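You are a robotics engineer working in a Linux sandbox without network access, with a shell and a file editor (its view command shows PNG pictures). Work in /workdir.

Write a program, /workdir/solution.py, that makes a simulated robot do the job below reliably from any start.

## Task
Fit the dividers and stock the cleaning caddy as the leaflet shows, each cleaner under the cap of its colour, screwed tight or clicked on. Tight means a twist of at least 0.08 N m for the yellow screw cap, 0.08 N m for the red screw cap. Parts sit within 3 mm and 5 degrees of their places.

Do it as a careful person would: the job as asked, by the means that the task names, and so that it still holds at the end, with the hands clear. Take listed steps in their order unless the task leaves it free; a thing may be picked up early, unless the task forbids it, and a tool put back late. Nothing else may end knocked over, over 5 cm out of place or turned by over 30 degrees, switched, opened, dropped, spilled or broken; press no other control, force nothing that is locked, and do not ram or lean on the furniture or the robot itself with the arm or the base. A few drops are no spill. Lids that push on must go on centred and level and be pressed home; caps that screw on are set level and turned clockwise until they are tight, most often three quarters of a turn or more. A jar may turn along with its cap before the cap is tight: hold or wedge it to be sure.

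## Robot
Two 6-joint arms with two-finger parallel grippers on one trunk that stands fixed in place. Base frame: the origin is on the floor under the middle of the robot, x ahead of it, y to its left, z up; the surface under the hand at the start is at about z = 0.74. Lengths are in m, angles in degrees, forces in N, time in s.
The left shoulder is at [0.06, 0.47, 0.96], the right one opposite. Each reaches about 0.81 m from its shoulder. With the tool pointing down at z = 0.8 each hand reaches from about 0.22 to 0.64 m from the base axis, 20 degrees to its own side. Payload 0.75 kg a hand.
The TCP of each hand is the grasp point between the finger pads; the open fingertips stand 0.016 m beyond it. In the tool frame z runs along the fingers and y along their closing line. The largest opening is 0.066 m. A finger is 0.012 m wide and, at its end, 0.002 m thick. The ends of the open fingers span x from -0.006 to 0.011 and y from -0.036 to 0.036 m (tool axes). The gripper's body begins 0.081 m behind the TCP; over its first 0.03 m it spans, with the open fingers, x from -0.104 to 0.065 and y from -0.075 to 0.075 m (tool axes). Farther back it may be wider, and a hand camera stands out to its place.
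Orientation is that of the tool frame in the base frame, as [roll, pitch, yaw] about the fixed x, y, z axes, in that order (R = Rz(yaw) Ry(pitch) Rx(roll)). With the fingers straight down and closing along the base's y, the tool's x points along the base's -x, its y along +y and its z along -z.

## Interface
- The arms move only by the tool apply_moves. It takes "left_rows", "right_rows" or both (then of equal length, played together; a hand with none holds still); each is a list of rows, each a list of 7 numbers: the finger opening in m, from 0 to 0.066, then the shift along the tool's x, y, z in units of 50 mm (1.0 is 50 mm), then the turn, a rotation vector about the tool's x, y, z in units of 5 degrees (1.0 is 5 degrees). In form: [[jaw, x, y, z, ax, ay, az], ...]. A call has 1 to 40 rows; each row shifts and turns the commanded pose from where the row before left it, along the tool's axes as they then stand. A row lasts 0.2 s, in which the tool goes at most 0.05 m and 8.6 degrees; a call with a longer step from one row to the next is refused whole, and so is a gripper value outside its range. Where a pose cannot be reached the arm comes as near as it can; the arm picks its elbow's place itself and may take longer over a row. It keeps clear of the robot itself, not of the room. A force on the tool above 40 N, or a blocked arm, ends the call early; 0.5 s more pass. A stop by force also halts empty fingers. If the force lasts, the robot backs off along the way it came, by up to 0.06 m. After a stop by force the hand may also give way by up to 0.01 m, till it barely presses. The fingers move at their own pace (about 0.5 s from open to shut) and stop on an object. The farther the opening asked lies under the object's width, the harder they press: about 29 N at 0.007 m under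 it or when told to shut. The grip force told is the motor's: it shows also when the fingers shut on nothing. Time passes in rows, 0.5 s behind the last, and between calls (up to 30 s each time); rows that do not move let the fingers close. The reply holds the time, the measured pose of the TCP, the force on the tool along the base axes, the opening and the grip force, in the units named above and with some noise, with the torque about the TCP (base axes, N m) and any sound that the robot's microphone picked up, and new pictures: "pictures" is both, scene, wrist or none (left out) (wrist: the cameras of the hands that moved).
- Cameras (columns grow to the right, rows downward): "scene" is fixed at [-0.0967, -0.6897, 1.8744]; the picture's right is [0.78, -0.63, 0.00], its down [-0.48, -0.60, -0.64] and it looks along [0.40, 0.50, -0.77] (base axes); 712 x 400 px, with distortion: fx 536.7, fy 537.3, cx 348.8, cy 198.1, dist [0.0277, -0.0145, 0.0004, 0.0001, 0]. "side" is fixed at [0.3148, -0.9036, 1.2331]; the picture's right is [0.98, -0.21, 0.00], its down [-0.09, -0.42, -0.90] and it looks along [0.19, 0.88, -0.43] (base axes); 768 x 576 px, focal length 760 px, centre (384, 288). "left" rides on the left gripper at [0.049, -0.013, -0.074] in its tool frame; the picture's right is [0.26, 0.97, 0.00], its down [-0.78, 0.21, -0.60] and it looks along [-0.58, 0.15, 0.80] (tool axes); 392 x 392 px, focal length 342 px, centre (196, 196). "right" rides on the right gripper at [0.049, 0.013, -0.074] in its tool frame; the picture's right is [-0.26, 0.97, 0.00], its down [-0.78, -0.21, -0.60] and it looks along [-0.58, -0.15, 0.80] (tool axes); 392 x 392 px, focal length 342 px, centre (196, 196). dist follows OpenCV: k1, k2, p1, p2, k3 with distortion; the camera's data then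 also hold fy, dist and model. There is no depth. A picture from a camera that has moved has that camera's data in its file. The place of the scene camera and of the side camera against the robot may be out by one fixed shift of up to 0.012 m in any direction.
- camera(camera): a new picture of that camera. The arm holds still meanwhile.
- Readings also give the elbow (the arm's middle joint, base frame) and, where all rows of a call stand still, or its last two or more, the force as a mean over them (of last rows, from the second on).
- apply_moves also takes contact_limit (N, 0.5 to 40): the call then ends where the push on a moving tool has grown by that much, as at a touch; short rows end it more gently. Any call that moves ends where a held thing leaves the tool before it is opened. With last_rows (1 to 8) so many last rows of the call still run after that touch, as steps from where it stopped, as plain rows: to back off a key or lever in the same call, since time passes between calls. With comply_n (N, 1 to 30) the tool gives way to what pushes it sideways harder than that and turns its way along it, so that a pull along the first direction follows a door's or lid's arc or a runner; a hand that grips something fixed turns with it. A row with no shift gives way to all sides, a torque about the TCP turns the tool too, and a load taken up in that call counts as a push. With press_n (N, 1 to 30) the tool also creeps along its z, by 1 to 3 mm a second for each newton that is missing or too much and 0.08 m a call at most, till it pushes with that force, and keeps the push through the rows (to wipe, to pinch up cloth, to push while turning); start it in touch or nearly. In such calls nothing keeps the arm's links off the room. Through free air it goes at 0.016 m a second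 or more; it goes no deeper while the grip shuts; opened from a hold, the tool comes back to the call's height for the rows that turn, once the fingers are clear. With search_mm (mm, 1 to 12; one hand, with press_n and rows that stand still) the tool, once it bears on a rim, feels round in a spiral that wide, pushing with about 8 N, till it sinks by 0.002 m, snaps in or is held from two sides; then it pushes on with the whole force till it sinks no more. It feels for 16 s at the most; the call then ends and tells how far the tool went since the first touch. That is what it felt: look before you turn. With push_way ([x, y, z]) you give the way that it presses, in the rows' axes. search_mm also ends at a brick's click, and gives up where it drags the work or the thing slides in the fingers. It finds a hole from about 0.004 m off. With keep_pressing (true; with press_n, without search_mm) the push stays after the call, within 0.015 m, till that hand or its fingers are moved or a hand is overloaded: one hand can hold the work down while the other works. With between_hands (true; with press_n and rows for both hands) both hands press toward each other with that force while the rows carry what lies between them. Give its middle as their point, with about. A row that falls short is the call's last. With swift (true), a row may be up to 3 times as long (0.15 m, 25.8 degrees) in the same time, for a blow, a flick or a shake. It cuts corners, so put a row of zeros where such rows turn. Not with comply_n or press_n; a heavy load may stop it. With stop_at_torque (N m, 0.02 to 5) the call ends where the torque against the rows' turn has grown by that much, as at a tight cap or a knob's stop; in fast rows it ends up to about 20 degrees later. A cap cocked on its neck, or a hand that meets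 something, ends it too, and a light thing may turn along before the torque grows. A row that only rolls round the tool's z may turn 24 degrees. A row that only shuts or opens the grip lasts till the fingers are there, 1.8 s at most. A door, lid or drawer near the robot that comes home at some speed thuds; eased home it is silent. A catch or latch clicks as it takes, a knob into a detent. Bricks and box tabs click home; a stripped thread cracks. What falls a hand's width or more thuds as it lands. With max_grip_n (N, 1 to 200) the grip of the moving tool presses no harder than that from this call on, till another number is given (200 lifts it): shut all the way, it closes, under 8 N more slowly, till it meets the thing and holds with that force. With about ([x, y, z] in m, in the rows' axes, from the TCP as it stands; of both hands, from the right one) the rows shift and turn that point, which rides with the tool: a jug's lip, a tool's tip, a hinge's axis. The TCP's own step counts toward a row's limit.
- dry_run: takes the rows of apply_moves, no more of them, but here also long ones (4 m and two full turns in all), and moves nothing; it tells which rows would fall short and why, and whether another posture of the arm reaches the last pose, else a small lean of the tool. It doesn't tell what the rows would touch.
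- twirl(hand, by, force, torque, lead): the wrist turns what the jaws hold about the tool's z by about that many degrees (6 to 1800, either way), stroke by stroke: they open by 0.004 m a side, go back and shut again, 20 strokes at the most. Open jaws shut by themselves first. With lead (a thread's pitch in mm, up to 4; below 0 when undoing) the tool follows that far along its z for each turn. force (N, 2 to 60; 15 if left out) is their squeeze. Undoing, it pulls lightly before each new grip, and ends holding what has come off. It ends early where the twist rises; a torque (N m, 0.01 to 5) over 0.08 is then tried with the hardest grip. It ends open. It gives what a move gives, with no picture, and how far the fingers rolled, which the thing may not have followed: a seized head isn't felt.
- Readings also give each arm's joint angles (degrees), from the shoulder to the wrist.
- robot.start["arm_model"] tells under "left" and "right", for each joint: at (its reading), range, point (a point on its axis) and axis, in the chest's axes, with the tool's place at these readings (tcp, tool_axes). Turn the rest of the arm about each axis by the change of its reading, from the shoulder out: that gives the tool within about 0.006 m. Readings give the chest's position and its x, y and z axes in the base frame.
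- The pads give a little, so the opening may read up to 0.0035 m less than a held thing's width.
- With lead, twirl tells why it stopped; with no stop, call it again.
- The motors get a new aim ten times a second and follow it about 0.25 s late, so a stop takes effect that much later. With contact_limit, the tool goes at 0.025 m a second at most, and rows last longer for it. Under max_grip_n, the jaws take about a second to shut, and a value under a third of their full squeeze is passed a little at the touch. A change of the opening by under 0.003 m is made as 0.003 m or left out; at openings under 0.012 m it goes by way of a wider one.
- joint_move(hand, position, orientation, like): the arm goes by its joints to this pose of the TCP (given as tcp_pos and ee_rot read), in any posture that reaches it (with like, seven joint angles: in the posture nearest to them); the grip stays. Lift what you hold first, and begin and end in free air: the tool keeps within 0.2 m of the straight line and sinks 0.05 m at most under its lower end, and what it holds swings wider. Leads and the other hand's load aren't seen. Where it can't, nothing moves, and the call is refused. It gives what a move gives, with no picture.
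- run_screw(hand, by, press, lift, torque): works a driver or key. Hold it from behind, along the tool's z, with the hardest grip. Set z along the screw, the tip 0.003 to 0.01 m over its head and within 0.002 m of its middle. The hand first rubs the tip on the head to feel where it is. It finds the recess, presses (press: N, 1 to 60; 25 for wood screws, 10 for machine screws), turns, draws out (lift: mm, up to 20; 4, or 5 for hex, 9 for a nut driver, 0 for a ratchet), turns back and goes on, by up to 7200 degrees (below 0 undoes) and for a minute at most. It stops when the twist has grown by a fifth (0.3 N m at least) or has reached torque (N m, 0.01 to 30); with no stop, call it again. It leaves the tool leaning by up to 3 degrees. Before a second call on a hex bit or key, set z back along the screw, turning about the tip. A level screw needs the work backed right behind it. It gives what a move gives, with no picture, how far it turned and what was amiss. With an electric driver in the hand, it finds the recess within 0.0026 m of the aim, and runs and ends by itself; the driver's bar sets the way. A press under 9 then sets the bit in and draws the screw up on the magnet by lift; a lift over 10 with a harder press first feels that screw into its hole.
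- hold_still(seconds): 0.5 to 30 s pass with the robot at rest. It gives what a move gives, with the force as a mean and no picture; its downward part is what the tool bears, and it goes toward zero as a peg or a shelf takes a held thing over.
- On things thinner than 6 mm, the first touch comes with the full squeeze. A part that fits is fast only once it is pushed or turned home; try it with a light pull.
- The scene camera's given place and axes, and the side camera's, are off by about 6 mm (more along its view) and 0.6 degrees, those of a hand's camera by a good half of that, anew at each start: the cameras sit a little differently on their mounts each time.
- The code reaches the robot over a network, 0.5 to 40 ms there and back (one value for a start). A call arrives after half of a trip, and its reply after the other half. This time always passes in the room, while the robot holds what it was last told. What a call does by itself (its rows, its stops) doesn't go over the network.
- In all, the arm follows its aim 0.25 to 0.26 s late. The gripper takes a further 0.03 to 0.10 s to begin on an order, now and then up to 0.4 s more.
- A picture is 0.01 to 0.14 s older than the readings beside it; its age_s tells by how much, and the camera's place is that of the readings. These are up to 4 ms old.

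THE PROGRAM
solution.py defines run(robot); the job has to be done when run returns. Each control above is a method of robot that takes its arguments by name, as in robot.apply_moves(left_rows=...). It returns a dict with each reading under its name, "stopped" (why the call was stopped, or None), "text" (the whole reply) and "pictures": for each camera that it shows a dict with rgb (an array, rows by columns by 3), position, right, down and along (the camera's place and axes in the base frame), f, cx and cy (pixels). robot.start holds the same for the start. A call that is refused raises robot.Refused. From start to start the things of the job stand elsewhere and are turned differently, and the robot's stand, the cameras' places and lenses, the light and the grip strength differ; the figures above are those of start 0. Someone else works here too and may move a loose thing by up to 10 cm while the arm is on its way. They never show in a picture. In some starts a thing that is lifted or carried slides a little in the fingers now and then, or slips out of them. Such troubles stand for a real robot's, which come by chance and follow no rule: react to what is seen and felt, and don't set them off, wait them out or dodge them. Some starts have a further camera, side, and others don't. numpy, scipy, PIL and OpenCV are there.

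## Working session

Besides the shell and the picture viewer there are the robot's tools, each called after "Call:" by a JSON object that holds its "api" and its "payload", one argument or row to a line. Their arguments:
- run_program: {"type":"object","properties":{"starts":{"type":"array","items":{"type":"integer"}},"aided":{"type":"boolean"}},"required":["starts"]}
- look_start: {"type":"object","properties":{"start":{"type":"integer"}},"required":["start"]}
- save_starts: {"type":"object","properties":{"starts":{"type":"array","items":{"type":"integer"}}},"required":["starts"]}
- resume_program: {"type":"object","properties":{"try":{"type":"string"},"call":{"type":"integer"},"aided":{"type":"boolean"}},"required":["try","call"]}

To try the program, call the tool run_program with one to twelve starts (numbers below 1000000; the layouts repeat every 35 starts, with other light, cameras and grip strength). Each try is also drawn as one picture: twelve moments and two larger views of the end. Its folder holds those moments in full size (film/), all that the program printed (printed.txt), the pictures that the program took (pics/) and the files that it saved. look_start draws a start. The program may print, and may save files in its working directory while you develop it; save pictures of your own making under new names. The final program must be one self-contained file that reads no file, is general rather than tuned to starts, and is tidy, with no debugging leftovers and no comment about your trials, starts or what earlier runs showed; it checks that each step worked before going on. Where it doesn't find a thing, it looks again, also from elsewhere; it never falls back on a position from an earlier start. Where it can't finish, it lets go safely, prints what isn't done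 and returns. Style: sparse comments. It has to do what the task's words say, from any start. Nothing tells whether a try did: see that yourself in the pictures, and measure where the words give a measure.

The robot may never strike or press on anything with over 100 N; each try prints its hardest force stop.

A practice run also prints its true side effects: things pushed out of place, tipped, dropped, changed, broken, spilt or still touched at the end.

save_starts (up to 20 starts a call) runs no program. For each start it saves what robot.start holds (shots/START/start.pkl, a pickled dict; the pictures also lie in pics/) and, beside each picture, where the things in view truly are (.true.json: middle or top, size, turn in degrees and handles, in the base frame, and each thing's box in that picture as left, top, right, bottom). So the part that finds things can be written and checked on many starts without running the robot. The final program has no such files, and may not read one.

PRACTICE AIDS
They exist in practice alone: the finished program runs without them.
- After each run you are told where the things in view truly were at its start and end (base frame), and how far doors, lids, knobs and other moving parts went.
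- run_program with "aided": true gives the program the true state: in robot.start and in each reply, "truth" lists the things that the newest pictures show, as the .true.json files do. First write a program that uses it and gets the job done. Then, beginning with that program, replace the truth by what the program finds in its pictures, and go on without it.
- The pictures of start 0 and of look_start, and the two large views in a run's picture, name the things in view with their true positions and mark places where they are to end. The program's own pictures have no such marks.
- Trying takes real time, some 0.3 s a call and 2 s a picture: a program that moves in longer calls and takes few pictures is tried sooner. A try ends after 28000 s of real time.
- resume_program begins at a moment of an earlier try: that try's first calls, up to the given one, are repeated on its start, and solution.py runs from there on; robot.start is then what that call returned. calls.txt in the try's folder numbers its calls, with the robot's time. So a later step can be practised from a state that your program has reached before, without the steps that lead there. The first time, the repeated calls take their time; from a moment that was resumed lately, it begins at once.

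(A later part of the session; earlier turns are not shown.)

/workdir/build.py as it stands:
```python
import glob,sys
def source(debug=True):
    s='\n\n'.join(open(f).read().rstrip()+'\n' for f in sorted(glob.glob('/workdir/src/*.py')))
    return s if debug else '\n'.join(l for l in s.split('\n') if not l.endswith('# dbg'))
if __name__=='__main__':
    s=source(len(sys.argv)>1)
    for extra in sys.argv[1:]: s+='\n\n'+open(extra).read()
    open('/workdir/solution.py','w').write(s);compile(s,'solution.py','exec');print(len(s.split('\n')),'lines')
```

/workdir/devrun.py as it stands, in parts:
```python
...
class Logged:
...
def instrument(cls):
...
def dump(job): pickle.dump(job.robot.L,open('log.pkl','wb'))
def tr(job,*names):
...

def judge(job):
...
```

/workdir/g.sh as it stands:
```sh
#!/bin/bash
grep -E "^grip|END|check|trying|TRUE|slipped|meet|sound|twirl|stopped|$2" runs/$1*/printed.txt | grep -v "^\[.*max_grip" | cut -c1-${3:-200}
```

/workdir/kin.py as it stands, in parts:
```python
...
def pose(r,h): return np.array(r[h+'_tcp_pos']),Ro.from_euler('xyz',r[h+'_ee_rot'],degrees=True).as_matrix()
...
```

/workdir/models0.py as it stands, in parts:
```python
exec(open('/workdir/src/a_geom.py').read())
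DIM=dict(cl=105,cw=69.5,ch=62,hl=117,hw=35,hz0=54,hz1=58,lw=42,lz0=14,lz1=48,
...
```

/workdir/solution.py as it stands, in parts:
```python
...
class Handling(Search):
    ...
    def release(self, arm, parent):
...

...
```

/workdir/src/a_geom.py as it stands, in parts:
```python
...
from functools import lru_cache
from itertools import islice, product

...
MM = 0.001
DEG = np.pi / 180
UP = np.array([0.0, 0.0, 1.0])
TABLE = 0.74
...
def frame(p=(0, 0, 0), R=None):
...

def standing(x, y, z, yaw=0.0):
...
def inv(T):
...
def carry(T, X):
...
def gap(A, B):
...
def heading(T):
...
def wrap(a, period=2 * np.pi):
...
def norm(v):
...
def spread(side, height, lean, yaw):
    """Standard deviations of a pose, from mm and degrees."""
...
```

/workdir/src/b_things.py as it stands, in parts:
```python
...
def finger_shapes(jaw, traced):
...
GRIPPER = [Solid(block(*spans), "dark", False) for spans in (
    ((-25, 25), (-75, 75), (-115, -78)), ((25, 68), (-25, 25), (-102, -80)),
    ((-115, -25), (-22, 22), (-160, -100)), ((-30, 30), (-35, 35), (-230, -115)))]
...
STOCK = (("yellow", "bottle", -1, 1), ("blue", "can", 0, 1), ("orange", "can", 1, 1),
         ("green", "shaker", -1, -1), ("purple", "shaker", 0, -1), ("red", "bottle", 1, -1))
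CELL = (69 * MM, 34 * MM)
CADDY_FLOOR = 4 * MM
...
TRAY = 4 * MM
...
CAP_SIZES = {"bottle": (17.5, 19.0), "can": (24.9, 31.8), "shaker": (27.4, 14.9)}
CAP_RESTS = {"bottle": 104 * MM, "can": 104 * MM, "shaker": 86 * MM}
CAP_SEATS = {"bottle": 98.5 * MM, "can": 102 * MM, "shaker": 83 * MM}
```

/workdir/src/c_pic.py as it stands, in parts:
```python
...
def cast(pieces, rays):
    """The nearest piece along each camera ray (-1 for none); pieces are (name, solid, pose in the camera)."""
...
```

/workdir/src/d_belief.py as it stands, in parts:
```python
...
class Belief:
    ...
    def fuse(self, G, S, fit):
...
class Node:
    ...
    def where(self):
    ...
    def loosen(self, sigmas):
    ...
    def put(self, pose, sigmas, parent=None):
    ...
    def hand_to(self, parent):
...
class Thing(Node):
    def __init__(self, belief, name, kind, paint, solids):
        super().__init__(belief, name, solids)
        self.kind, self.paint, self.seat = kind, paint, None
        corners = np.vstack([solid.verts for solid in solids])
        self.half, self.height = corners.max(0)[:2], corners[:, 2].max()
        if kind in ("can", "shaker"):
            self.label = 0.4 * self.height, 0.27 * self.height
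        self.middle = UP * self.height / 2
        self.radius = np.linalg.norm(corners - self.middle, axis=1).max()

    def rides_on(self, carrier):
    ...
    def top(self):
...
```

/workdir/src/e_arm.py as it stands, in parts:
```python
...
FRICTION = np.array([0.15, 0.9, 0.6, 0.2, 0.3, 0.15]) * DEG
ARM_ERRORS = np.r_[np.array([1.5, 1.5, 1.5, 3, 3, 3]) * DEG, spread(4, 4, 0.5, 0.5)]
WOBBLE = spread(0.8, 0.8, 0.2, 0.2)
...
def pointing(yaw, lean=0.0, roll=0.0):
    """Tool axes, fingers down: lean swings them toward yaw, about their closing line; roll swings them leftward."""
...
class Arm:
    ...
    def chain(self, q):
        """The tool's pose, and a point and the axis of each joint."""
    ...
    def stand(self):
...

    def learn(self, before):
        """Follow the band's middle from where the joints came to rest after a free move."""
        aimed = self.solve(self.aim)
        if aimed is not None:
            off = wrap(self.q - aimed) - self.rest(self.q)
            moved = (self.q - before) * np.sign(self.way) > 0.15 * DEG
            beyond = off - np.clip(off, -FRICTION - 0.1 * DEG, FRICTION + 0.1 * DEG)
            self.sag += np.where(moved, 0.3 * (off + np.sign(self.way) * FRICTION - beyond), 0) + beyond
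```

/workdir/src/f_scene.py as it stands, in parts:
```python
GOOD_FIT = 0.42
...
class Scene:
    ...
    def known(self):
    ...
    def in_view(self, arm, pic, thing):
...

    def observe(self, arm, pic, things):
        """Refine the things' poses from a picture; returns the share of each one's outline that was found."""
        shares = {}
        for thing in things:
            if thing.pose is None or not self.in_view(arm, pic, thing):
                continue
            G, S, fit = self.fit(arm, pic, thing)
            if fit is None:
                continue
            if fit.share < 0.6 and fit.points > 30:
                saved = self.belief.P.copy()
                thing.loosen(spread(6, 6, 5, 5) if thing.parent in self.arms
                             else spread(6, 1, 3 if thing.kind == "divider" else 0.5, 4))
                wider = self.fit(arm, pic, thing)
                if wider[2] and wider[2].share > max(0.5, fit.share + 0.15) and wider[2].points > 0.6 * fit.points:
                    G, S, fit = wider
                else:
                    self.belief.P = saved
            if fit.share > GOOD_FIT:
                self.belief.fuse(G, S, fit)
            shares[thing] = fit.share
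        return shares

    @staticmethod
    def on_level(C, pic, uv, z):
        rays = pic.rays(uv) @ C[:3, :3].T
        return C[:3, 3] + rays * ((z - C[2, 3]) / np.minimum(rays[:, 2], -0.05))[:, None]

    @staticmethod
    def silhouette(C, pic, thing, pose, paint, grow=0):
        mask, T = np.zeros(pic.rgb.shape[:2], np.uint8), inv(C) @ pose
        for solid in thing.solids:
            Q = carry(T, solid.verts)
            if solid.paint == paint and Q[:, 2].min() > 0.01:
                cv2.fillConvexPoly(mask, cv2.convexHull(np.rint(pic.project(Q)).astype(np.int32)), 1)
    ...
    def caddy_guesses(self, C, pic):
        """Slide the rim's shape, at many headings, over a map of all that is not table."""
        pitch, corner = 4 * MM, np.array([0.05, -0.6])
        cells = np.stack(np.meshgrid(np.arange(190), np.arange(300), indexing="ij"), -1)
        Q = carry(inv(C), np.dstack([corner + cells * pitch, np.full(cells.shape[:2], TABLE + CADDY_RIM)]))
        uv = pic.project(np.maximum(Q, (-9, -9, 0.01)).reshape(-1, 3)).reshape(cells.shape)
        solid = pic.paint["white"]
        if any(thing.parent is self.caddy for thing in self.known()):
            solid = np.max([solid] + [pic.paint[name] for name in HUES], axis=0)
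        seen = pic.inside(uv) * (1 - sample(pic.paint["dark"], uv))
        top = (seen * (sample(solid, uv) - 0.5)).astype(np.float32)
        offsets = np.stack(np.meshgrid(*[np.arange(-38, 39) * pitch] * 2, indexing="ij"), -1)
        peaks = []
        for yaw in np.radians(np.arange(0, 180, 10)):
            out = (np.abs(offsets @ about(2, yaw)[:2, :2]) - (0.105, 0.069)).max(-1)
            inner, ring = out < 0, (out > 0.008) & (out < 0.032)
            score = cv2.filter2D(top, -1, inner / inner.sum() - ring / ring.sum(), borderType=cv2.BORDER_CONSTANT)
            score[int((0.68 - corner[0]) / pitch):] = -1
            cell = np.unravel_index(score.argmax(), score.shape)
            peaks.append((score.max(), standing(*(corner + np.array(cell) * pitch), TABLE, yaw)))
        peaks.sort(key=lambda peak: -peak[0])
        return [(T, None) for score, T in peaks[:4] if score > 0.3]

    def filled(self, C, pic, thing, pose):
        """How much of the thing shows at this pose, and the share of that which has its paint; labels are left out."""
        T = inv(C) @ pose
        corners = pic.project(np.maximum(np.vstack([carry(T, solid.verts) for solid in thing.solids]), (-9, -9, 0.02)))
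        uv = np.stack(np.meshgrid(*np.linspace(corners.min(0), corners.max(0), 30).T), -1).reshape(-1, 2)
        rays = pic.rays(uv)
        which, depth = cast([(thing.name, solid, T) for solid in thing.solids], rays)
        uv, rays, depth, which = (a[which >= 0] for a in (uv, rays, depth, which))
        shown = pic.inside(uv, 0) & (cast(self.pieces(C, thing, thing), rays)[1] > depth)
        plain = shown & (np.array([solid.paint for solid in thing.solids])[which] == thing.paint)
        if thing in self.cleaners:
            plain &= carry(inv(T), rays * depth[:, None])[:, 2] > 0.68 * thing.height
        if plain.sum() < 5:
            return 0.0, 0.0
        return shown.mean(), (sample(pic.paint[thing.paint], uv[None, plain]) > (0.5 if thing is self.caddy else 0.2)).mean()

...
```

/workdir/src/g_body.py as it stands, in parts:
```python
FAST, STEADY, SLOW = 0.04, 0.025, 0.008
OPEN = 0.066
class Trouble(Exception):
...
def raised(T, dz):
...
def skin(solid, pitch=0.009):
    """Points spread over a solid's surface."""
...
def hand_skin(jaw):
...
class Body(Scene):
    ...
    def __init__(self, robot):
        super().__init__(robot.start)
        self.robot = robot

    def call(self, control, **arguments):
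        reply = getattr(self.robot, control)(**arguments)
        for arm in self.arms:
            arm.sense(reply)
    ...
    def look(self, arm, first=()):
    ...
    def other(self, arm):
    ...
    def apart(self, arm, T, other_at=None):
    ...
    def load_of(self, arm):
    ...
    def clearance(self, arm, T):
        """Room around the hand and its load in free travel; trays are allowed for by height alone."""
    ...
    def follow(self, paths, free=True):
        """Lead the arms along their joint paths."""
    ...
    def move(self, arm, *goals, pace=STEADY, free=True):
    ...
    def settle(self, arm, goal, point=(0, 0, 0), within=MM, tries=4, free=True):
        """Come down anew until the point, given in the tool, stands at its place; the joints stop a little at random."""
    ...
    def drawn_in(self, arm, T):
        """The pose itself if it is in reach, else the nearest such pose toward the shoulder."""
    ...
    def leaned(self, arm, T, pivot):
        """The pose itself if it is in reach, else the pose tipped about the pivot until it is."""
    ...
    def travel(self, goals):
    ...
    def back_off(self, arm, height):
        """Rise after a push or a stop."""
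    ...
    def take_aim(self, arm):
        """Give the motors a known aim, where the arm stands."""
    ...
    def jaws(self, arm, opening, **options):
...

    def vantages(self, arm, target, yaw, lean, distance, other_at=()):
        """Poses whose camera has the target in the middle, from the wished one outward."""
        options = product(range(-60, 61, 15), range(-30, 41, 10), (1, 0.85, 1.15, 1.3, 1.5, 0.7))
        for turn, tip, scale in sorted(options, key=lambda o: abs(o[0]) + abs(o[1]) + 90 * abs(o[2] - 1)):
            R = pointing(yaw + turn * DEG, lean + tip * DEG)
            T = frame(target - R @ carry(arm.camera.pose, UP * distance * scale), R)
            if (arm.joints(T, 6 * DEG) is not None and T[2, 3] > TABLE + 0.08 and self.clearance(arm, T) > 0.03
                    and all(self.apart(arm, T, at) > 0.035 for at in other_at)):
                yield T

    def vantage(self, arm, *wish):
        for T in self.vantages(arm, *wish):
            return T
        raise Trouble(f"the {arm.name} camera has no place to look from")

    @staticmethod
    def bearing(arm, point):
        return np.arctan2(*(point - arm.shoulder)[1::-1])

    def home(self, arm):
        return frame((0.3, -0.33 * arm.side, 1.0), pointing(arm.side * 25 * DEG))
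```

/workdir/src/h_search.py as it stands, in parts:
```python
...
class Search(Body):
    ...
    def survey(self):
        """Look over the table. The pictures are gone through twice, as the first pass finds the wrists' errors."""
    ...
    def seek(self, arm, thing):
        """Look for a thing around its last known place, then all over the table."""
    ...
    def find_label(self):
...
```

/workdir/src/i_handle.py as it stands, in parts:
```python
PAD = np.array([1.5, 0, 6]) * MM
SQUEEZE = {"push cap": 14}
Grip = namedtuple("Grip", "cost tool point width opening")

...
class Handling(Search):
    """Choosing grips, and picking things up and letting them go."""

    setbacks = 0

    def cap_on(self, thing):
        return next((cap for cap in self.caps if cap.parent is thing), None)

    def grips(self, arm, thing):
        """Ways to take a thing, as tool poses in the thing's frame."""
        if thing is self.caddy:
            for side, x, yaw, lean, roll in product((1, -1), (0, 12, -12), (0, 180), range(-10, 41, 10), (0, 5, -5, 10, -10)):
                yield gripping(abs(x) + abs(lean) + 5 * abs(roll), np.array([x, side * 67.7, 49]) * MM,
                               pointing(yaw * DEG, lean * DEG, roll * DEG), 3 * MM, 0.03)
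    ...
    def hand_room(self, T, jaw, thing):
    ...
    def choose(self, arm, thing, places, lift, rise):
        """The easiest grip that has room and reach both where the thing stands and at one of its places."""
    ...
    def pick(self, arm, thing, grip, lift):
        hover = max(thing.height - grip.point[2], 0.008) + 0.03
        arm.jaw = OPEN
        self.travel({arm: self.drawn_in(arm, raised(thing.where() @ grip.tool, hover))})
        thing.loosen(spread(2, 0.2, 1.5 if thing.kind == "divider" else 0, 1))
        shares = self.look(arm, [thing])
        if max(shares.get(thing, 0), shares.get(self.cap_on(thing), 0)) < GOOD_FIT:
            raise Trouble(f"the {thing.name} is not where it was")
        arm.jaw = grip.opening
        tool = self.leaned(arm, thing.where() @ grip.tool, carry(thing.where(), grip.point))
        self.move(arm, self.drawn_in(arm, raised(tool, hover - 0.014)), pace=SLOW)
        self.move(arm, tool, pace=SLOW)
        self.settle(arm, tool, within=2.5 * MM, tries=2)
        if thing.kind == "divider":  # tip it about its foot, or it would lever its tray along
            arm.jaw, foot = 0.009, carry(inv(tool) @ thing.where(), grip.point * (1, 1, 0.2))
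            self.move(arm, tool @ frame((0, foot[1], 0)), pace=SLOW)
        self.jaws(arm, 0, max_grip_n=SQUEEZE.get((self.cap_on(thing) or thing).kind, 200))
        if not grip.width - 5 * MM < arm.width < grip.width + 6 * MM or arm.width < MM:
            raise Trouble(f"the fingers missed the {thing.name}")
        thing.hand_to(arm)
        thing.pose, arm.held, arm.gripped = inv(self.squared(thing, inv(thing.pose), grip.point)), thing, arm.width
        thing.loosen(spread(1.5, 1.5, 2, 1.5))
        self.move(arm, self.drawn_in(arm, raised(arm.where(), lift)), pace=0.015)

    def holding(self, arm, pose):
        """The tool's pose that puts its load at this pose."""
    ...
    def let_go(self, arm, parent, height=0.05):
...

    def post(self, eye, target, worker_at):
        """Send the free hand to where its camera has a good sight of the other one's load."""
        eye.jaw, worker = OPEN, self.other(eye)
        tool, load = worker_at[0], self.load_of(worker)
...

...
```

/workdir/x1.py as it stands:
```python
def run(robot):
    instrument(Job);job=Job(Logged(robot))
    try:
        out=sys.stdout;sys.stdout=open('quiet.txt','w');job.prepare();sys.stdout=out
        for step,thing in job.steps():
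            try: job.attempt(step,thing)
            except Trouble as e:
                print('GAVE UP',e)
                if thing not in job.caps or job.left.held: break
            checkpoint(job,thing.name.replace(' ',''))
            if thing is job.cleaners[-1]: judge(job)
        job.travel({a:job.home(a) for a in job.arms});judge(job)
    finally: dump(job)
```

```bash
cd /workdir && cp -r src src_020 && python3 - <<'E'
def sub(f,a,b):
    s=open(f).read();assert s.count(a)==1,(f,a,s.count(a));open(f,'w').write(s.replace(a,b))
sub('src/b_things.py','''CAP_RESTS = {"bottle": 104 * MM, "can": 104 * MM, "shaker": 86 * MM}
CAP_SEATS = {"bottle": 98.5 * MM, "can": 102 * MM, "shaker": 83 * MM}''','''# how high a cap's foot stands on its cleaner when it is laid on, and when it is fast
CAP_RESTS = {"bottle": 104 * MM, "can": 101 * MM, "shaker": 87.3 * MM}
CAP_SEATS = {"bottle": 98.3 * MM, "can": 100 * MM, "shaker": 86.3 * MM}''')
sub('src/d_belief.py','''        self.kind, self.paint, self.seat = kind, paint, None
''','''        self.kind, self.paint, self.seat, self.origin, self.fast = kind, paint, None, None, False
''')
s=open('src/f_scene.py').read()
a=s.index('    def observe(');b=s.index('    @staticmethod\n    def on_level')
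s=s[:a]+'''    def observe(self, arm, pic, things):
        """Refine the things' poses from a picture; returns, for those in sight, the share of their outline found."""
        shares = {}
        for thing in things:
            if thing.pose is None or not self.in_view(arm, pic, thing):
                continue
            G, S, fit = self.fit(arm, pic, thing)
            if fit is None:
                continue
            if fit.share < 0.6:
                if fit.points < 30 or self.hidden(arm, pic, thing):
                    continue
                G, S, fit = self.refit(arm, pic, thing, fit) or (G, S, fit)
            if fit.share > GOOD_FIT:
                self.belief.fuse(G, S, fit)
            shares[thing] = fit.share
        return shares

    def hidden(self, arm, pic, thing):
        return (thing is not self.caddy and not thing.rides_on(arm)
                and self.filled(arm.camera.where(), pic, thing, thing.where())[0] < 0.25)

    def refit(self, arm, pic, thing, poor):
        """A clearly better fit on the idea that the thing has been pushed, or has slid in the fingers."""
        saved, moved = self.belief.P.copy(), thing.parent if thing.fast else thing
        moved.loosen(spread(6, 6, 5, 5) if moved.parent in self.arms else spread(3, 3, 4, 0) if moved.parent in self.cleaners
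                     else spread(6, 1, 3 if moved.kind == "divider" else 0.5, 4))
        G, S, fit = self.fit(arm, pic, thing)
        if fit and fit.share > max(0.55, poor.share + 0.15) and fit.points > 0.6 * poor.points:
            print('   refit',thing.name,'%.2f -> %.2f'%(poor.share,fit.share),fit.step/U)  # dbg
            return G, S, fit
        self.belief.P = saved

'''+s[b:]
s=s.replace('''        if plain.sum() < 5:
            return 0.0, 0.0
        return shown.mean(), (sample''','''        if plain.sum() < 5:
            return shown.sum() / max(len(shown), 1), 0.0
        return shown.mean(), (sample''')
s=s.replace('''        peaks = []
        for yaw in np.radians(np.arange(0, 180, 10)):''','''        peaks, last = [], 0 if self.caddy.pose is None else heading(self.caddy.where())
        for yaw in last + np.radians(np.arange(-90, 90, 10)):''')
open('src/f_scene.py','w').write(s)

sub('src/e_arm.py','''ARM_ERRORS =''','''STIFFNESS = np.array([43, 265, 227, 10.4, 37, 10.4])
ARM_ERRORS =''')
sub('src/e_arm.py','''    def learn(self''','''    def give(self, q, point, force):
        """How far each joint's aim has to lead for a point of the tool to push with this force."""
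        T, points, axes = self.chain(q)
        return np.cross(axes, carry(T, point) - points) @ force / STIFFNESS

    def learn(self''')
sub('src/g_body.py','''        self.robot = robot

    def call(self, control, **arguments):
        reply = getattr(self.robot, control)(**arguments)
''','''        self.robot, self.heard = robot, ""

    def call(self, control, **arguments):
        try:
            reply = getattr(self.robot, control)(**arguments)
        except self.robot.Refused as refusal:
            raise Trouble(f"{control} was refused: {refusal}")
        self.heard += str(reply.get("heard", ""))
''')
s=open('src/g_body.py').read()
a=s.index('    def vantages(');b=s.index('    @staticmethod\n    def bearing')
s=s[:a]+'''    def vantages(self, arm, target, yaw, lean, distance, swing):
        """Poses in reach whose camera has the target in the middle, each with its distance from the wish."""
        options = [(abs(turn) + abs(tip) + 90 * abs(scale - 1), turn, tip, scale) for turn, tip, scale in product(
            range(-swing, swing + 1, 15), range(-30, 41, 10), (1, 0.85, 1.15, 1.3, 1.5, 0.7))]
        for cost, turn, tip, scale in sorted(options, key=lambda option: option[0]):
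            R = pointing(yaw + turn * DEG, lean + tip * DEG)
            T = frame(target - R @ carry(arm.camera.pose, UP * distance * scale), R)
            if T[2, 3] > TABLE + 0.08 and arm.joints(T, 6 * DEG) is not None:
                yield cost, T

    def first_clear(self, arm, options, other_at=()):
        for _, T in options:
            if all(self.apart(arm, T, at) > 0.035 for at in other_at) and self.clearance(arm, T) > 0.03:
                return T
        raise Trouble(f"the {arm.name} camera has no place to look from")

    def vantage(self, arm, target, yaw, lean, distance):
        return self.first_clear(arm, self.vantages(arm, target, yaw, lean, distance, 60))

'''+s[b:]
open('src/g_body.py','w').write(s)
sub('src/a_geom.py','from itertools import islice, product','from itertools import product')

s=open('src/i_handle.py').read()
s=s[:s.index('    def post(self')].rstrip()+'''

    def put_back(self, arm):
        thing = arm.held
        self.travel({arm: self.holding(arm, raised(thing.origin, 0.02))})
        self.look(arm, [thing])
        self.move(arm, self.holding(arm, thing.origin), pace=0.005, free=False)
        self.let_go(arm, None)
        thing.put(thing.origin, spread(4, 1, 0.5, 4))

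    def press(self, arm, point, forces, sound):
        """Push straight down with the fingertips, harder from one force to the next until the sound is heard."""
        options = []
        for turn in range(-90, 91, 30):
            R = pointing(self.bearing(arm, point) + turn * DEG)
            tool = self.leaned(arm, frame(point - R @ TIP, R), point)
            if arm.joints(tool, -DEG) is not None:
                options.append((min(0.015, self.hand_room(raised(tool, 0.02), 0.012, None)) - abs(turn) * 2e-5, tool))
        if not options:
            raise Trouble(f"the {arm.name} hand does not reach that far")
        tool, arm.jaw = max(options, key=lambda option: option[0])[1], 0.012
        self.travel({arm: self.drawn_in(arm, raised(tool, 0.02))})
        self.move(arm, raised(tool, 0.005), pace=0.005)
        self.settle(arm, raised(tool, 0.005), TIP, 1.5 * MM)
        q = arm.joints(tool, -3 * DEG)
        give, reached = arm.give(q, TIP, -UP), 0
        for force in forces:
            self.follow({arm: [q + f * give for f in [*np.linspace(reached, force, 6), force, force]]}, free=False)
            print('     pressed',force,gap(tool,arm.where())/U)  # dbg
            reached = force
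            if sound in self.heard:
                break
        self.follow({arm: [q + f * give for f in np.linspace(reached, 0, 6)]
                     + [arm.joints(self.drawn_in(arm, raised(tool, dz)), -5 * DEG) for dz in (0.01, 0.02, 0.035)]}, free=False)
        self.jaws(arm, OPEN)
'''
s=s.replace('''    setbacks = 0

''','')
s=s.replace('''PAD = np.array([1.5, 0, 6]) * MM
''','''PAD = np.array([1.5, 0, 6]) * MM
TIP = np.array([3.5, 0, 14.9]) * MM
''')
s=s.replace('''        thing.hand_to(arm)
        thing.pose, arm.held''','''        thing.origin = thing.where()
        thing.hand_to(arm)
        thing.pose, arm.held''')
open('src/i_handle.py','w').write(s)
E
cat > src/j_place.py <<'E'
class Placing(Handling):
    """One hand brings a part to its seat while the other one watches."""

    def __init__(self, robot):
        super().__init__(robot)
        self.failed_posts = []

    def host(self, part):
        return self.cleaners[self.caps.index(part)] if part in self.caps else self.caddy

    def seats(self, part):
        """The poses that a part may take on its host, each with a cost."""
        if part is self.dividers[0]:
            return [(0, standing(0, 0, CADDY_FLOOR, yaw)) for yaw in (0, np.pi)]
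        if part in self.dividers:
            side = 1 if part is self.dividers[1] else -1
            return [(0, standing(side * CELL[0] / 2, 0, CADDY_FLOOR, yaw)) for yaw in (np.pi / 2, -np.pi / 2)]
        yaw = heading(part.where()) - heading(self.host(part).where())
        if part in self.caps:
            return [(0.05 * abs(turn), standing(0, 0, CAP_SEATS[self.host(part).kind], yaw + turn * DEG))
                    for turn in range(-90, 91, 15)]
        _, _, column, row = STOCK[self.cleaners.index(part)]
        if part.kind == "bottle":
            yaw -= wrap(yaw, np.pi / 2)
        return [(100 * abs(turn), standing(column * CELL[0], row * CELL[1], CADDY_FLOOR, yaw + turn * np.pi / 2))
                for turn in (0, 1, -1)]

    def off(self, part, seat):
        return gap(self.host(part).where() @ seat, part.where())

    def over(self, arm, height):
        """The tool's pose that holds its load this high over its seat."""
        return self.holding(arm, self.host(arm.held).where() @ raised(arm.held.seat, height))

    @staticmethod
    def sight(origin, points, screens):
        distance, pieces = np.linalg.norm(points - origin, axis=1), []
        for solids, T in screens:
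            T = frame(-origin) @ T
            pieces += [(None, solid, T) for solid in solids]
        return (cast(pieces, (points - origin) / distance[:, None])[1] > distance).mean()

    def post(self, worker, target, worker_at):
        """Send the free hand to where its camera has a good sight of the other one's load."""
        eye, tool, load = self.other(worker), worker_at[0], self.load_of(worker)
        watched = {thing: tool @ inv(worker.where()) @ thing.where() for thing in load}
        watched.setdefault(self.host(worker.held), self.host(worker.held).where())
        points = np.vstack([carry(T, skin(solid, 0.015)) for thing, T in watched.items() for solid in thing.solids
                            if thing is not self.caddy or thing in load])
        points = points[points[:, 2] > points[:, 2].max() - 0.045]
        points = points[::1 + len(points) // 80]
        screens = [(finger_shapes(round(worker.width, 4), False) + GRIPPER, tool)]
        screens += [(thing.solids, thing.where()) for thing in self.known()
                    if thing not in watched and norm(thing.centre() - target) < 0.16]
        options = []
        for cost, T in self.vantages(eye, target, self.bearing(eye, target), 12 * DEG, 0.25, 90):
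            again = any(norm(T[:3, 3] - spot) < 0.07 for spot in self.failed_posts)
            options.append((0.0015 * cost + 0.3 * again - self.sight(carry(T, eye.camera.pose[:3, 3]), points, screens), T))
        eye.jaw = OPEN
        self.travel({eye: self.first_clear(eye, sorted(options, key=lambda option: option[0]), worker_at)})

    def watch(self, part):
        """Both cameras look at a part and its host; a host that is out of their sight is trusted."""
        host = self.host(part)
        seen = [self.look(arm, dict.fromkeys([self.caddy, host, part])) for arm in self.arms]
        found = {thing for shares in seen for thing, share in shares.items() if share > GOOD_FIT}
        found |= {thing.parent for thing in found - {part}}
        for thing in (host, part):
            if thing not in found and (thing is part or any(thing in shares for shares in seen)):
                self.failed_posts += [arm.where()[:3, 3] for arm in self.arms]
                raise Trouble(f"the {thing.name} is not seen where it should be")

    def take(self, arm, part, lift, rise):
        """Pick a part up, unless it is in the hand already, by a grip that also suits its seat."""
        if arm.held is None:
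            T = self.host(part).where()
            grip, place = self.choose(arm, part, [(cost, T @ seat) for cost, seat in self.seats(part)], lift, rise)
            print('grip',part.name,grip.point/MM,'cost %.0f'%grip.cost,Rotation.from_matrix((part.where()@grip.tool)[:3,:3]).as_euler('xyz',degrees=True))  # dbg
            part.seat = inv(T) @ place
            self.pick(arm, part, grip, lift)

    def bring(self, arm, rise, sweep=()):
        part, tool = arm.held, self.over(arm, 0)
        target = carry(self.host(part).where() @ part.seat, UP * (0 if part in self.caps else 0.06))
        self.post(arm, target, [tool, raised(tool, rise), *sweep])
        self.travel({arm: self.over(arm, rise)})

    def line_up(self, arm, height, within):
        """Look and correct until the load hangs this high over its seat."""
        part = arm.held
        for k in range(5):
            self.watch(part)
            off = self.off(part, raised(part.seat, height))
            print('   off',off/U)  # dbg
            if off[2] < 5 * MM and norm(off[:2]) < within * (1 + k / 5) and norm(off[3:]) < (1.5 + k) * DEG:
                return
            self.move(arm, self.over(arm, height), pace=SLOW)
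            self.settle(arm, self.over(arm, height), part.pose[:3, 3], within, 2)
        raise Trouble(f"the {part.name} does not come over its place")

    def set_down(self, arm):
        cleaner = arm.held
        self.line_up(arm, 0.006, 3 * MM)
        self.move(arm, self.over(arm, -MM), pace=0.004, free=False)
        self.settle(arm, self.over(arm, -MM), cleaner.pose[:3, 3], free=False)
        print('   off',self.off(cleaner,cleaner.seat)/U)  # dbg
        self.let_go(arm, self.caddy, 0.06)
        self.stand(cleaner, CADDY_FLOOR, spread(2, 0.3, 0.2, 3))
        self.watch(cleaner)
E
cat > src/k_caps.py <<'E'
STROKE = 100 * DEG
TWIST = 0.15
PUSHES = (14, 21, 28, 33)


class Capping(Placing):
    """Screwing and clicking caps on, with the left hand."""

    def sweep(self, cap, centre):
        """The tool's poses through that stroke about a screw cap which leaves the open fingers the most room."""
        options = []
        for yaw in np.radians(np.arange(-180, 180, 10)):
            poses = [frame(centre, pointing(yaw - turn)) for turn in np.linspace(0, STROKE, 7)]
            joints = [self.left.joints(T, 3 * DEG) for T in poses]
            if all(q is not None for q in joints) and np.abs(np.diff(joints, axis=0)).max() < 1:
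                room = min(self.room(carry(T, hand_skin(OPEN)), [cap, self.host(cap)]) for T in poses)
                options.append((min(room, 0.012) - 0.002 * abs(joints[3][5]), poses))
        if not options:
            raise Trouble(f"the {cap.name} is out of reach")
        return max(options, key=lambda option: option[0])[1]

    def set_on(self, cap):
        """Lower a cap until it rests on its cleaner; the hand still holds it."""
        arm, cleaner, sweep = self.left, self.host(cap), ()
        rest, above = CAP_RESTS[cleaner.kind] - CAP_SEATS[cleaner.kind], cleaner.height - CAP_SEATS[cleaner.kind]
        self.take(arm, cap, above + 0.012, above + 0.015)
        if cap.kind == "screw cap":
            sweep = self.sweep(cap, self.over(arm, rest)[:3, 3])
            cap.seat = standing(*cap.seat[:3, 3], heading(inv(cleaner.where()) @ sweep[0] @ cap.pose))
        self.bring(arm, above + 0.015, sweep)
        self.line_up(arm, above + 0.006, 1.3 * MM)
        self.move(arm, self.over(arm, rest - 0.002), pace=0.003, free=False)
        cleaner.loosen(spread(1, 0, 0.5, 1))
        cap.loosen(spread(0.5, 1, 1, 0))
        self.watch(cap)
        off = self.off(cap, raised(cap.seat, rest))
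        print('   set on',off/U); tr(self,cap.paint)  # dbg
        if norm(off[:2]) > 3 * MM or off[2] > 4.5 * MM or norm(off[3:5]) > 5 * DEG:
            raise Trouble(f"the {cap.name} does not sit level on the {cleaner.name}")

    def leave_on(self, cap, height):
        """The fingers have let go: the cap is taken to lie on its cleaner, which may have been shifted."""
        self.left.held = None
        cap.put(standing(0, 0, height), spread(0.7, 2.5, 1.5, 0), self.host(cap))
        self.host(cap).hand_to(self.caddy)
        self.stand(self.host(cap), CADDY_FLOOR, spread(3, 0.3, 0.2, 12 if cap.kind == "screw cap" else 1))
        self.caddy.loosen(spread(1, 0, 0, 0.5))

    def sits(self, cap, height):
        self.watch(cap)
        off = self.off(cap, standing(0, 0, height))
        print('   sits',off/U); tr(self,cap.paint)  # dbg
        return norm(off[:2]) < 3 * MM and off[2] < 3 * MM and norm(off[3:5]) < 5 * DEG

    def fasten(self, cap):
        cap.put(standing(0, 0, CAP_SEATS[self.host(cap).kind]), spread(0.3, 0.4, 0.3, 0), self.host(cap))
        cap.fast = True

    def click_on(self, cap):
        arm, cleaner = self.left, self.host(cap)
        if cap.parent is not cleaner or not self.sits(cap, CAP_RESTS[cleaner.kind]):
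            self.heard = ""
            self.set_on(cap)
            self.let_go(arm, cleaner, 0.035)
            self.leave_on(cap, CAP_RESTS[cleaner.kind])
            if not self.sits(cap, CAP_RESTS[cleaner.kind]):
                raise Trouble(f"the {cap.name} lies askew")
        if "snap" not in self.heard:
            self.press(arm, cap.top(), PUSHES, "snap")
            self.leave_on(cap, CAP_SEATS[cleaner.kind])
        if not self.sits(cap, CAP_SEATS[cleaner.kind]) or "snap" not in self.heard:
            raise Trouble(f"the {cap.name} does not click on")
        self.fasten(cap)

    def straddle(self, cap):
        """Bring the open fingers down on both sides of a screw cap that lies on its bottle."""
        arm = self.left
        tool, arm.jaw = self.sweep(cap, cap.top() + UP * (PAD[2] - 0.3 * cap.height))[0], 2 * cap.half[0] + 0.016
        self.travel({arm: self.drawn_in(arm, raised(tool, 0.03))})
        self.move(arm, tool, pace=SLOW)

    def screw_on(self, cap):
        """Turn the cap stroke by stroke; it is tight when the bottle, wedged in its cell, stops three in a row."""
        arm, bottle, stops = self.left, self.host(cap), 0
        if cap.parent is bottle:
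            self.straddle(cap)
        else:
            self.set_on(cap)
        start = raised(arm.where(), -0.002)
        self.leave_on(cap, CAP_SEATS["bottle"] + 0.002)
        for stroke in range(16):
            if stroke:
                arm.jaw = 2 * cap.half[0] + 0.014
                self.move(arm, start, free=False)
            reply = self.call("twirl", hand=arm.name, by=STROKE / DEG, force=15, torque=TWIST, lead=3)
            arm.jaw = min(arm.width, OPEN)
            self.take_aim(arm)
            stops = stops + 1 if "torque asked" in (reply["stopped"] or "") else 0
            if stops == 3:
                break
        self.move(arm, self.drawn_in(arm, raised(arm.where(), 0.04)), pace=0.015)
        self.jaws(arm, OPEN)
        if not self.sits(cap, CAP_SEATS["bottle"]):
            self.unscrew(cap)
            raise Trouble(f"the {cap.name} did not take the thread")
        if stops < 3:
            raise Trouble(f"the {cap.name} is not tight yet")
        self.fasten(cap)

    def unscrew(self, cap):
        arm = self.left
        self.straddle(cap)
        self.call("twirl", hand=arm.name, by=-900, force=20, lead=-3)
        if arm.width < 2 * cap.half[0] + 0.003:
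            arm.jaw, arm.held, arm.gripped = 0, cap, arm.width
            cap.put(frame(PAD * UP + UP * 0.7 * cap.height, pointing(0)), spread(2, 3, 2, 0), arm)
        else:
            arm.jaw = min(arm.width, OPEN)
        self.take_aim(arm)
E
rm src/j_job.py; cat > src/l_job.py <<'E'
BENCH = standing(0.3, 0.03, TABLE, -np.pi / 2)
ATTEMPTS = 6


class Job(Capping):
    """The leaflet's steps, each checked and tried again if need be."""

    def hand_for(self, thing):
        return self.left if thing in self.caps + self.dividers else self.right

    def at_bench(self, slack):
        off = gap(self.caddy.where(), BENCH)
        return self.caddy.parent is None and norm(off[:2]) < 0.012 * slack and abs(off[5]) < 6 * DEG * slack

    def fetch_caddy(self, caddy):
        """Bring the caddy to where both hands reach it upright, its label to the front."""
        arm, eye = self.right, self.left
        for _ in range(4):
            if self.at_bench(1):
                return
            if arm.held is None:
                turn = wrap(heading(BENCH) - heading(caddy.where()))
                places = [(200 * share, standing(*BENCH[:3, 3] + (0.05 * share, -0.1 * share, 0), heading(BENCH) - share * turn))
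                          for share in (0, 0.3, 0.6, 1)]
                grip, caddy.seat = self.choose(arm, caddy, places, 0.03, 0.03)
                self.travel({eye: self.home(eye)})
                self.pick(arm, caddy, grip, 0.03)
            place, routes = caddy.seat, []
            for x, y, lift in product((0.34, 0.38, 0.3), (-0.04, -0.09, 0.02), (0.03, 0.05)):
                vias = [standing(x, y, TABLE + lift, heading(T)) for T in (caddy.where(), place)] + [raised(place, lift)]
                route = self.route(arm, [self.holding(arm, T) for T in vias], STEADY)
                if route:
                    routes.append((min(0.01, *(self.clearance(arm, T) for T in route[0])), route[1]))
            if not routes:
                raise Trouble("the caddy has no way to go")
            print('   caddy room',max(r[0] for r in routes))  # dbg
            self.follow({arm: max(routes, key=lambda route: route[0])[1]})
            self.post(arm, caddy.centre(), [self.holding(arm, place), arm.where()])
            self.look(eye, [caddy])
            self.move(arm, self.holding(arm, raised(place, 0.008)), pace=SLOW)
            self.look(eye, [caddy])
            self.move(arm, self.holding(arm, place), pace=0.005, free=False)
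            self.let_go(arm, None)
            self.stand(caddy, TABLE, spread(3, 0.2, 0.1, 2))
            self.watch(caddy)
        raise Trouble("the caddy is not at the work place")

    def fit_divider(self, divider):
        arm = self.left
        if not self.seated(divider):
            self.take(arm, divider, 0.04, 0.075)
            self.bring(arm, 0.075)
            self.line_up(arm, 0.066, 1.6 * MM)
            for height in (0.045, 0.022, 0.004):
                self.move(arm, self.over(arm, height), pace=0.005, free=False)
                self.caddy.loosen(spread(1, 0, 0, 0.5))
                divider.loosen(spread(0.5, 0.5, 1, 1))
                self.watch(divider)
                print('   off',self.off(divider,divider.seat)/U)  # dbg
                if self.off(divider, divider.seat)[2] > height + 0.012:
                    raise Trouble(f"the {divider.name} does not go down")
            self.let_go(arm, self.caddy)
            divider.put(divider.seat, spread(1.5, 2.5, 1.5, 1.5), self.caddy)
            self.watch(divider)
            print('   END off',self.off(divider,divider.seat)/U)  # dbg
            if not self.seated(divider):
                raise Trouble(f"the {divider.name} is not down in its place")
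        divider.put(divider.seat, spread(0.4, 0.3, 0.4, 0.2), self.caddy)

    def seated(self, divider):
        """Its ends are hidden by the walls, which also hold them: what counts is its height and its face."""
        if divider.seat is None or divider.parent in self.arms:
            return False
        off = gap(np.eye(4), inv(self.caddy.where() @ divider.seat) @ divider.where())
        return abs(off[0]) < 0.012 and abs(off[1]) < 4.5 * MM and off[2] < 4 * MM and norm(off[3:]) < 5 * DEG

    def off_cell(self, cleaner):
        return self.off(cleaner, self.seats(cleaner)[0][1])

    def in_cell(self, cleaner):
        off = self.off_cell(cleaner)
        return cleaner.parent not in self.arms and norm(off[:2]) < 0.015 and off[2] < 0.01

    def centred(self, cleaner, within=1.9 * MM):
        off = self.off_cell(cleaner)
        print('   END off',cleaner.name,off/U)  # dbg
        return self.in_cell(cleaner) and norm(off[:2]) < within and abs(off[5]) < within / MM * 1.5 * DEG

    def stock(self, cleaner):
        arm = self.right
        if not self.in_cell(cleaner):
            self.take(arm, cleaner, 0.03, 0.075)
            self.bring(arm, 0.075)
            self.line_up(arm, 0.073, 3.5 * MM)
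            self.move(arm, self.over(arm, 0.007), pace=0.012)
            self.set_down(arm)
        self.centred(cleaner)  # dbg
        if not self.in_cell(cleaner):
            raise Trouble(f"the {cleaner.name} is not in its cell")
        cleaner.hand_to(self.caddy)

    def centre(self, cleaner):
        """Lift a closed cleaner a little by its cap, and stand it square in the middle of its cell."""
        for k in range(4):
            if self.centred(cleaner, (1.8 + 0.1 * k) * MM):
                return
            self.take(self.left, cleaner, 0.007, 0.007)
            self.bring(self.left, 0.007)
            self.set_down(self.left)
        raise Trouble(f"the {cleaner.name} is not in the middle of its cell")

    def inspect(self, caddy):
        """Measure the stocked caddy from four sides, and put right what the fingers have nudged."""
        closed = [cleaner for cleaner, cap in zip(self.cleaners, self.caps) if cap.fast]
        for _ in range(4):
            caddy.loosen(spread(1.5, 0, 0, 1))
            for cleaner in closed:
                cleaner.loosen(spread(2, 0, 0, 2))
            found = set()
            for arm, turn in product(self.arms, (35, -35)):
                target = carry(caddy.where(), (0.03 * arm.side, 0, 0.08))
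                self.travel({arm: self.vantage(arm, target, self.bearing(arm, target) + turn * DEG, -10 * DEG, 0.27)})
                found |= {thing for thing, share in self.look(arm, [caddy, *self.caps]).items() if share > GOOD_FIT}
            for thing in [caddy] + [self.cap_on(cleaner) for cleaner in closed]:
                if thing not in found:
                    raise Trouble(f"the {thing.name} is not seen where it should be")
            astray = [cleaner for cleaner in closed if not self.centred(cleaner, 2.1 * MM)]
            if not astray:
                return
            for cleaner in astray:
                self.centre(cleaner)
        raise Trouble("not every cleaner stays in the middle of its cell")

    def come_clear(self):
        """Let go of what has slipped or was missed, and raise both hands."""
        for arm in self.arms:
            if arm.held and abs(arm.width - arm.gripped) > min(4 * MM, 0.6 * arm.gripped):
                lost, arm.held = arm.held, None
                print(f"the {lost.name} slipped out")
                lost.hand_to(None)
                self.stand(lost, TABLE if lost is self.caddy else TABLE + TRAY, spread(10, 2, 0.2, 10))
            if arm.held is None:
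                self.jaws(arm, arm.width + 0.011)
            self.back_off(arm, 0.03 if arm.where()[2, 3] > 0.88 else 0.06)
            if arm.held is None:
                self.jaws(arm, OPEN)

    def recover(self, thing, afresh):
        """Find the thing and its host again; afresh, a held thing is first put back for a new grip."""
        self.come_clear()
        for arm in self.arms:
            if arm.held and afresh:
                self.put_back(arm)
        for lost in dict.fromkeys([self.caddy, self.host(thing), thing]):
            if not any(lost.rides_on(arm) for arm in self.arms) and not (lost.parent and self.cap_on(lost)):
                self.seek(self.hand_for(lost), lost)

    def attempt(self, step, thing):
        self.failed_posts = []
        for k in range(ATTEMPTS):
            try:
                if k:
                    self.recover(thing, afresh=k % 3 == 0)
                step(thing)
                return True
            except Trouble as trouble:
                print(f"trouble: {trouble}")
                tr(self,thing.name.split()[0])  # dbg
        return False

    def prepare(self, _):
        self.survey()
        for thing in self.things:
            if thing.pose is None:
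                self.seek(self.hand_for(thing), thing)
        self.find_label()

    def steps(self):
        """What to do, with what, how it is called, and whether the later steps depend on it."""
        yield self.fetch_caddy, self.caddy, "bring the caddy to the work place", True
        for divider in self.dividers:
            yield self.fit_divider, divider, f"fit the {divider.name}", True
        for cleaner in self.cleaners:
            yield self.stock, cleaner, f"stock the {cleaner.name}", True
        for cleaner, cap in zip(self.cleaners, self.caps):
            yield self.screw_on if cap.kind == "screw cap" else self.click_on, cap, f"close the {cleaner.name}", False
            if cap.fast:
                yield self.centre, cleaner, f"centre the {cleaner.name}", False
        yield self.inspect, self.caddy, "check the stocked caddy", False
E
python3 - <<'E'
import json,glob
for s in range(35):
    T={}
    for f in glob.glob(f'/workdir/shots/{s}/pics/*.true.json'):
        for t in json.load(open(f))['things']: T[t['name']]=t
    g=lambda n:T[n]['centre'][:2] if n in T else None
    print(s,'caddy',g('cleaning caddy'),T['cleaning caddy']['yaw'],'long',g('long divider'),'yb',g('yellow bottle'),T['yellow bottle']['yaw'],'off:',[(n.split()[0],t['centre'][:2]) for n,t in T.items() if ('cap' in n or 'lid' in n) and t['foot_top_z'][0]<.742])
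E
```

```text
0 caddy [0.539, -0.099] 0.0 long [0.668, 0.17] yb [0.492, -0.455] -90.0 off: [('orange', [0.435, 0.338])]
1 caddy [0.561, -0.128] 16.0 long [0.668, 0.17] yb [0.492, -0.455] -90.0 off: []
2 caddy [0.52, -0.1] -90.0 long [0.668, 0.17] yb [0.488, -0.46] -87.0 off: [('yellow', [0.432, 0.337])]
3 caddy [0.547, -0.112] -15.0 long [0.668, 0.17] yb [0.492, -0.455] -90.0 off: []
4 caddy [0.52, -0.06] 173.0 long [0.668, 0.17] yb [0.492, -0.455] -90.0 off: [('yellow', [0.464, 0.342])]
5 caddy [0.459, -0.1] 100.0 long [0.668, 0.17] yb [0.492, -0.455] -90.0 off: []
6 caddy [0.505, -0.151] -94.0 long [0.668, 0.12] yb [0.48, -0.504] -89.0 off: []
7 caddy [0.511, -0.09] -89.0 long [0.668, 0.17] yb [0.492, -0.455] -90.0 off: []
8 caddy [0.505, -0.108] -140.0 long [0.668, 0.17] yb [0.492, -0.455] -90.0 off: [('yellow', [0.434, 0.318])]
9 caddy [0.574, -0.128] -7.0 long [0.668, 0.17] yb [0.479, -0.452] -90.0 off: []
10 caddy [0.487, -0.075] 165.0 long [0.668, 0.17] yb [0.492, -0.455] -90.0 off: [('orange', [0.413, 0.34])]
11 caddy [0.55, -0.137] -14.0 long [0.718, 0.17] yb [0.542, -0.455] -90.0 off: [('orange', [0.508, 0.341])]
12 caddy [0.482, -0.072] 162.0 long [0.668, 0.17] yb [0.492, -0.455] -90.0 off: []
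13 caddy [0.543, -0.077] -177.0 long [0.668, 0.17] yb [0.485, -0.454] -91.0 off: [('orange', [0.463, 0.34])]
14 caddy [0.472, -0.09] -167.0 long [0.668, 0.17] yb [0.482, -0.456] -87.0 off: []
15 caddy [0.454, -0.174] -19.0 long [0.668, 0.12] yb [0.492, -0.505] -90.0 off: [('orange', [0.464, 0.278])]
16 caddy [0.52, -0.143] -175.0 long [0.668, 0.17] yb [0.492, -0.455] -90.0 off: []
17 caddy [0.467, -0.075] -172.0 long [0.668, 0.17] yb [0.492, -0.455] -90.0 off: [('orange', [0.464, 0.324])]
18 caddy [0.446, -0.108] 85.0 long [0.668, 0.17] yb [0.492, -0.455] -90.0 off: [('orange', [0.397, 0.338])]
19 caddy [0.442, -0.112] 17.0 long [0.668, 0.17] yb [0.492, -0.455] -90.0 off: [('yellow', [0.465, 0.327])]
20 caddy [0.548, -0.123] -16.0 long [0.668, 0.12] yb [0.477, -0.502] -91.0 off: []
21 caddy [0.484, -0.049] 175.0 long [0.668, 0.17] yb [0.482, -0.449] -91.0 off: [('yellow', [0.439, 0.338])]
22 caddy [0.559, -0.096] 4.0 long [0.668, 0.17] yb [0.492, -0.455] -90.0 off: []
23 caddy [0.54, -0.116] -169.0 long [0.668, 0.17] yb [0.478, -0.448] -88.0 off: []
24 caddy [0.509, -0.106] -95.0 long [0.668, 0.17] yb [0.492, -0.455] -90.0 off: [('orange', [0.44, 0.33])]
25 caddy [0.515, -0.082] -162.0 long [0.718, 0.17] yb [0.542, -0.455] -90.0 off: []
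26 caddy [0.553, -0.112] -14.0 long [0.668, 0.17] yb [0.492, -0.455] -90.0 off: [('yellow', [0.451, 0.337])]
27 caddy [0.504, -0.113] 165.0 long [0.718, 0.17] yb [0.535, -0.449] -92.0 off: [('yellow', [0.466, 0.334])]
28 caddy [0.555, -0.136] 171.0 long [0.668, 0.17] yb [0.492, -0.455] -90.0 off: [('orange', [0.433, 0.337])]
29 caddy [0.448, -0.096] -148.0 long [0.668, 0.17] yb [0.492, -0.455] -90.0 off: []
30 caddy [0.52, -0.1] -90.0 long [0.668, 0.17] yb [0.492, -0.455] -90.0 off: [('yellow', [0.448, 0.329])]
31 caddy [0.448, -0.124] -172.0 long [0.668, 0.17] yb [0.482, -0.45] -89.0 off: [('yellow', [0.429, 0.341])]
32 caddy [0.46, -0.081] -18.0 long [0.668, 0.17] yb [0.492, -0.455] -90.0 off: [('orange', [0.427, 0.34])]
33 caddy [0.491, -0.093] 155.0 long [0.668, 0.17] yb [0.492, -0.455] -90.0 off: []
34 caddy [0.485, -0.114] -169.0 long [0.668, 0.17] yb [0.492, -0.455] -90.0 off: [('orange', [0.447, 0.338])]
```

```bash
cd /workdir && python3 - <<'E'
s=open('src/l_job.py').read()
s=s.replace('''        yield self.fetch_caddy, self.caddy, "bring''','''        yield self.prepare, self.caddy, "find the things", True
        yield self.fetch_caddy, self.caddy, "bring''')
s+='''
    def empty_hands(self):
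        self.come_clear()
        for arm in self.arms:
            try:
                if arm.held:
                    self.put_back(arm)
            except Trouble:
                down = arm.where()[:3, :3].T @ -UP * 0.1
                self.call("apply_moves", **{arm.name + "_rows": [[arm.jaw, *down.tolist(), 0, 0, 0]] * 40}, contact_limit=15)
                self.release(arm, None)
                self.back_off(arm, 0.08)

    def work(self):
        """Go through the steps and take the hands away; returns what is left undone."""
        undone, stuck = [], False
        for step, thing, name, needed in self.steps():
            if stuck:
                undone.append(name)
            elif not self.attempt(step, thing):
                undone.append(name)
                try:
                    self.empty_hands()
                    stuck = needed
                except Trouble:
                    stuck = True
        for arm in self.arms:
            try:
                self.travel({arm: self.home(arm)})
            except Trouble:
                undone.append(f"take the {arm.name} hand away")
        return undone


def run(robot):
    undone = Job(robot).work()
    print("not done: " + "; ".join(undone) if undone else "the caddy is stocked")
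'''
open('src/l_job.py','w').write(s)
open('x1.py','w').write('''_attempt=Job.attempt
def attempt(s,step,thing):
    out=sys.stdout
    if step.__name__=='prepare': sys.stdout=open('quiet.txt','w')
    ok=_attempt(s,step,thing);sys.stdout=out
    print('===',step.__name__,thing.name,ok,'call',s.robot.n,'t',[r['t'] for _,_,r in s.robot.L if 't' in r][-1])
    return ok
Job.attempt=attempt
def run(robot):
    instrument(Job);job=Job(Logged(robot))
    try:
        undone=job.work();judge(job);print('UNDONE',undone)
    finally: dump(job)
''')
open('g.sh','w').write('''#!/bin/bash
grep -E "^===.*False|trouble|slipped|meet|heard|stopped|UNDONE|Error|${2:-xxxx}" runs/$1*/printed.txt | cut -c1-${3:-200}
''')
E
python3 build.py devrun.py x1.py && python3 -m pyflakes solution.py 2>&1 | head
```

```text
1909 lines
python3.13: No module named pyflakes
```

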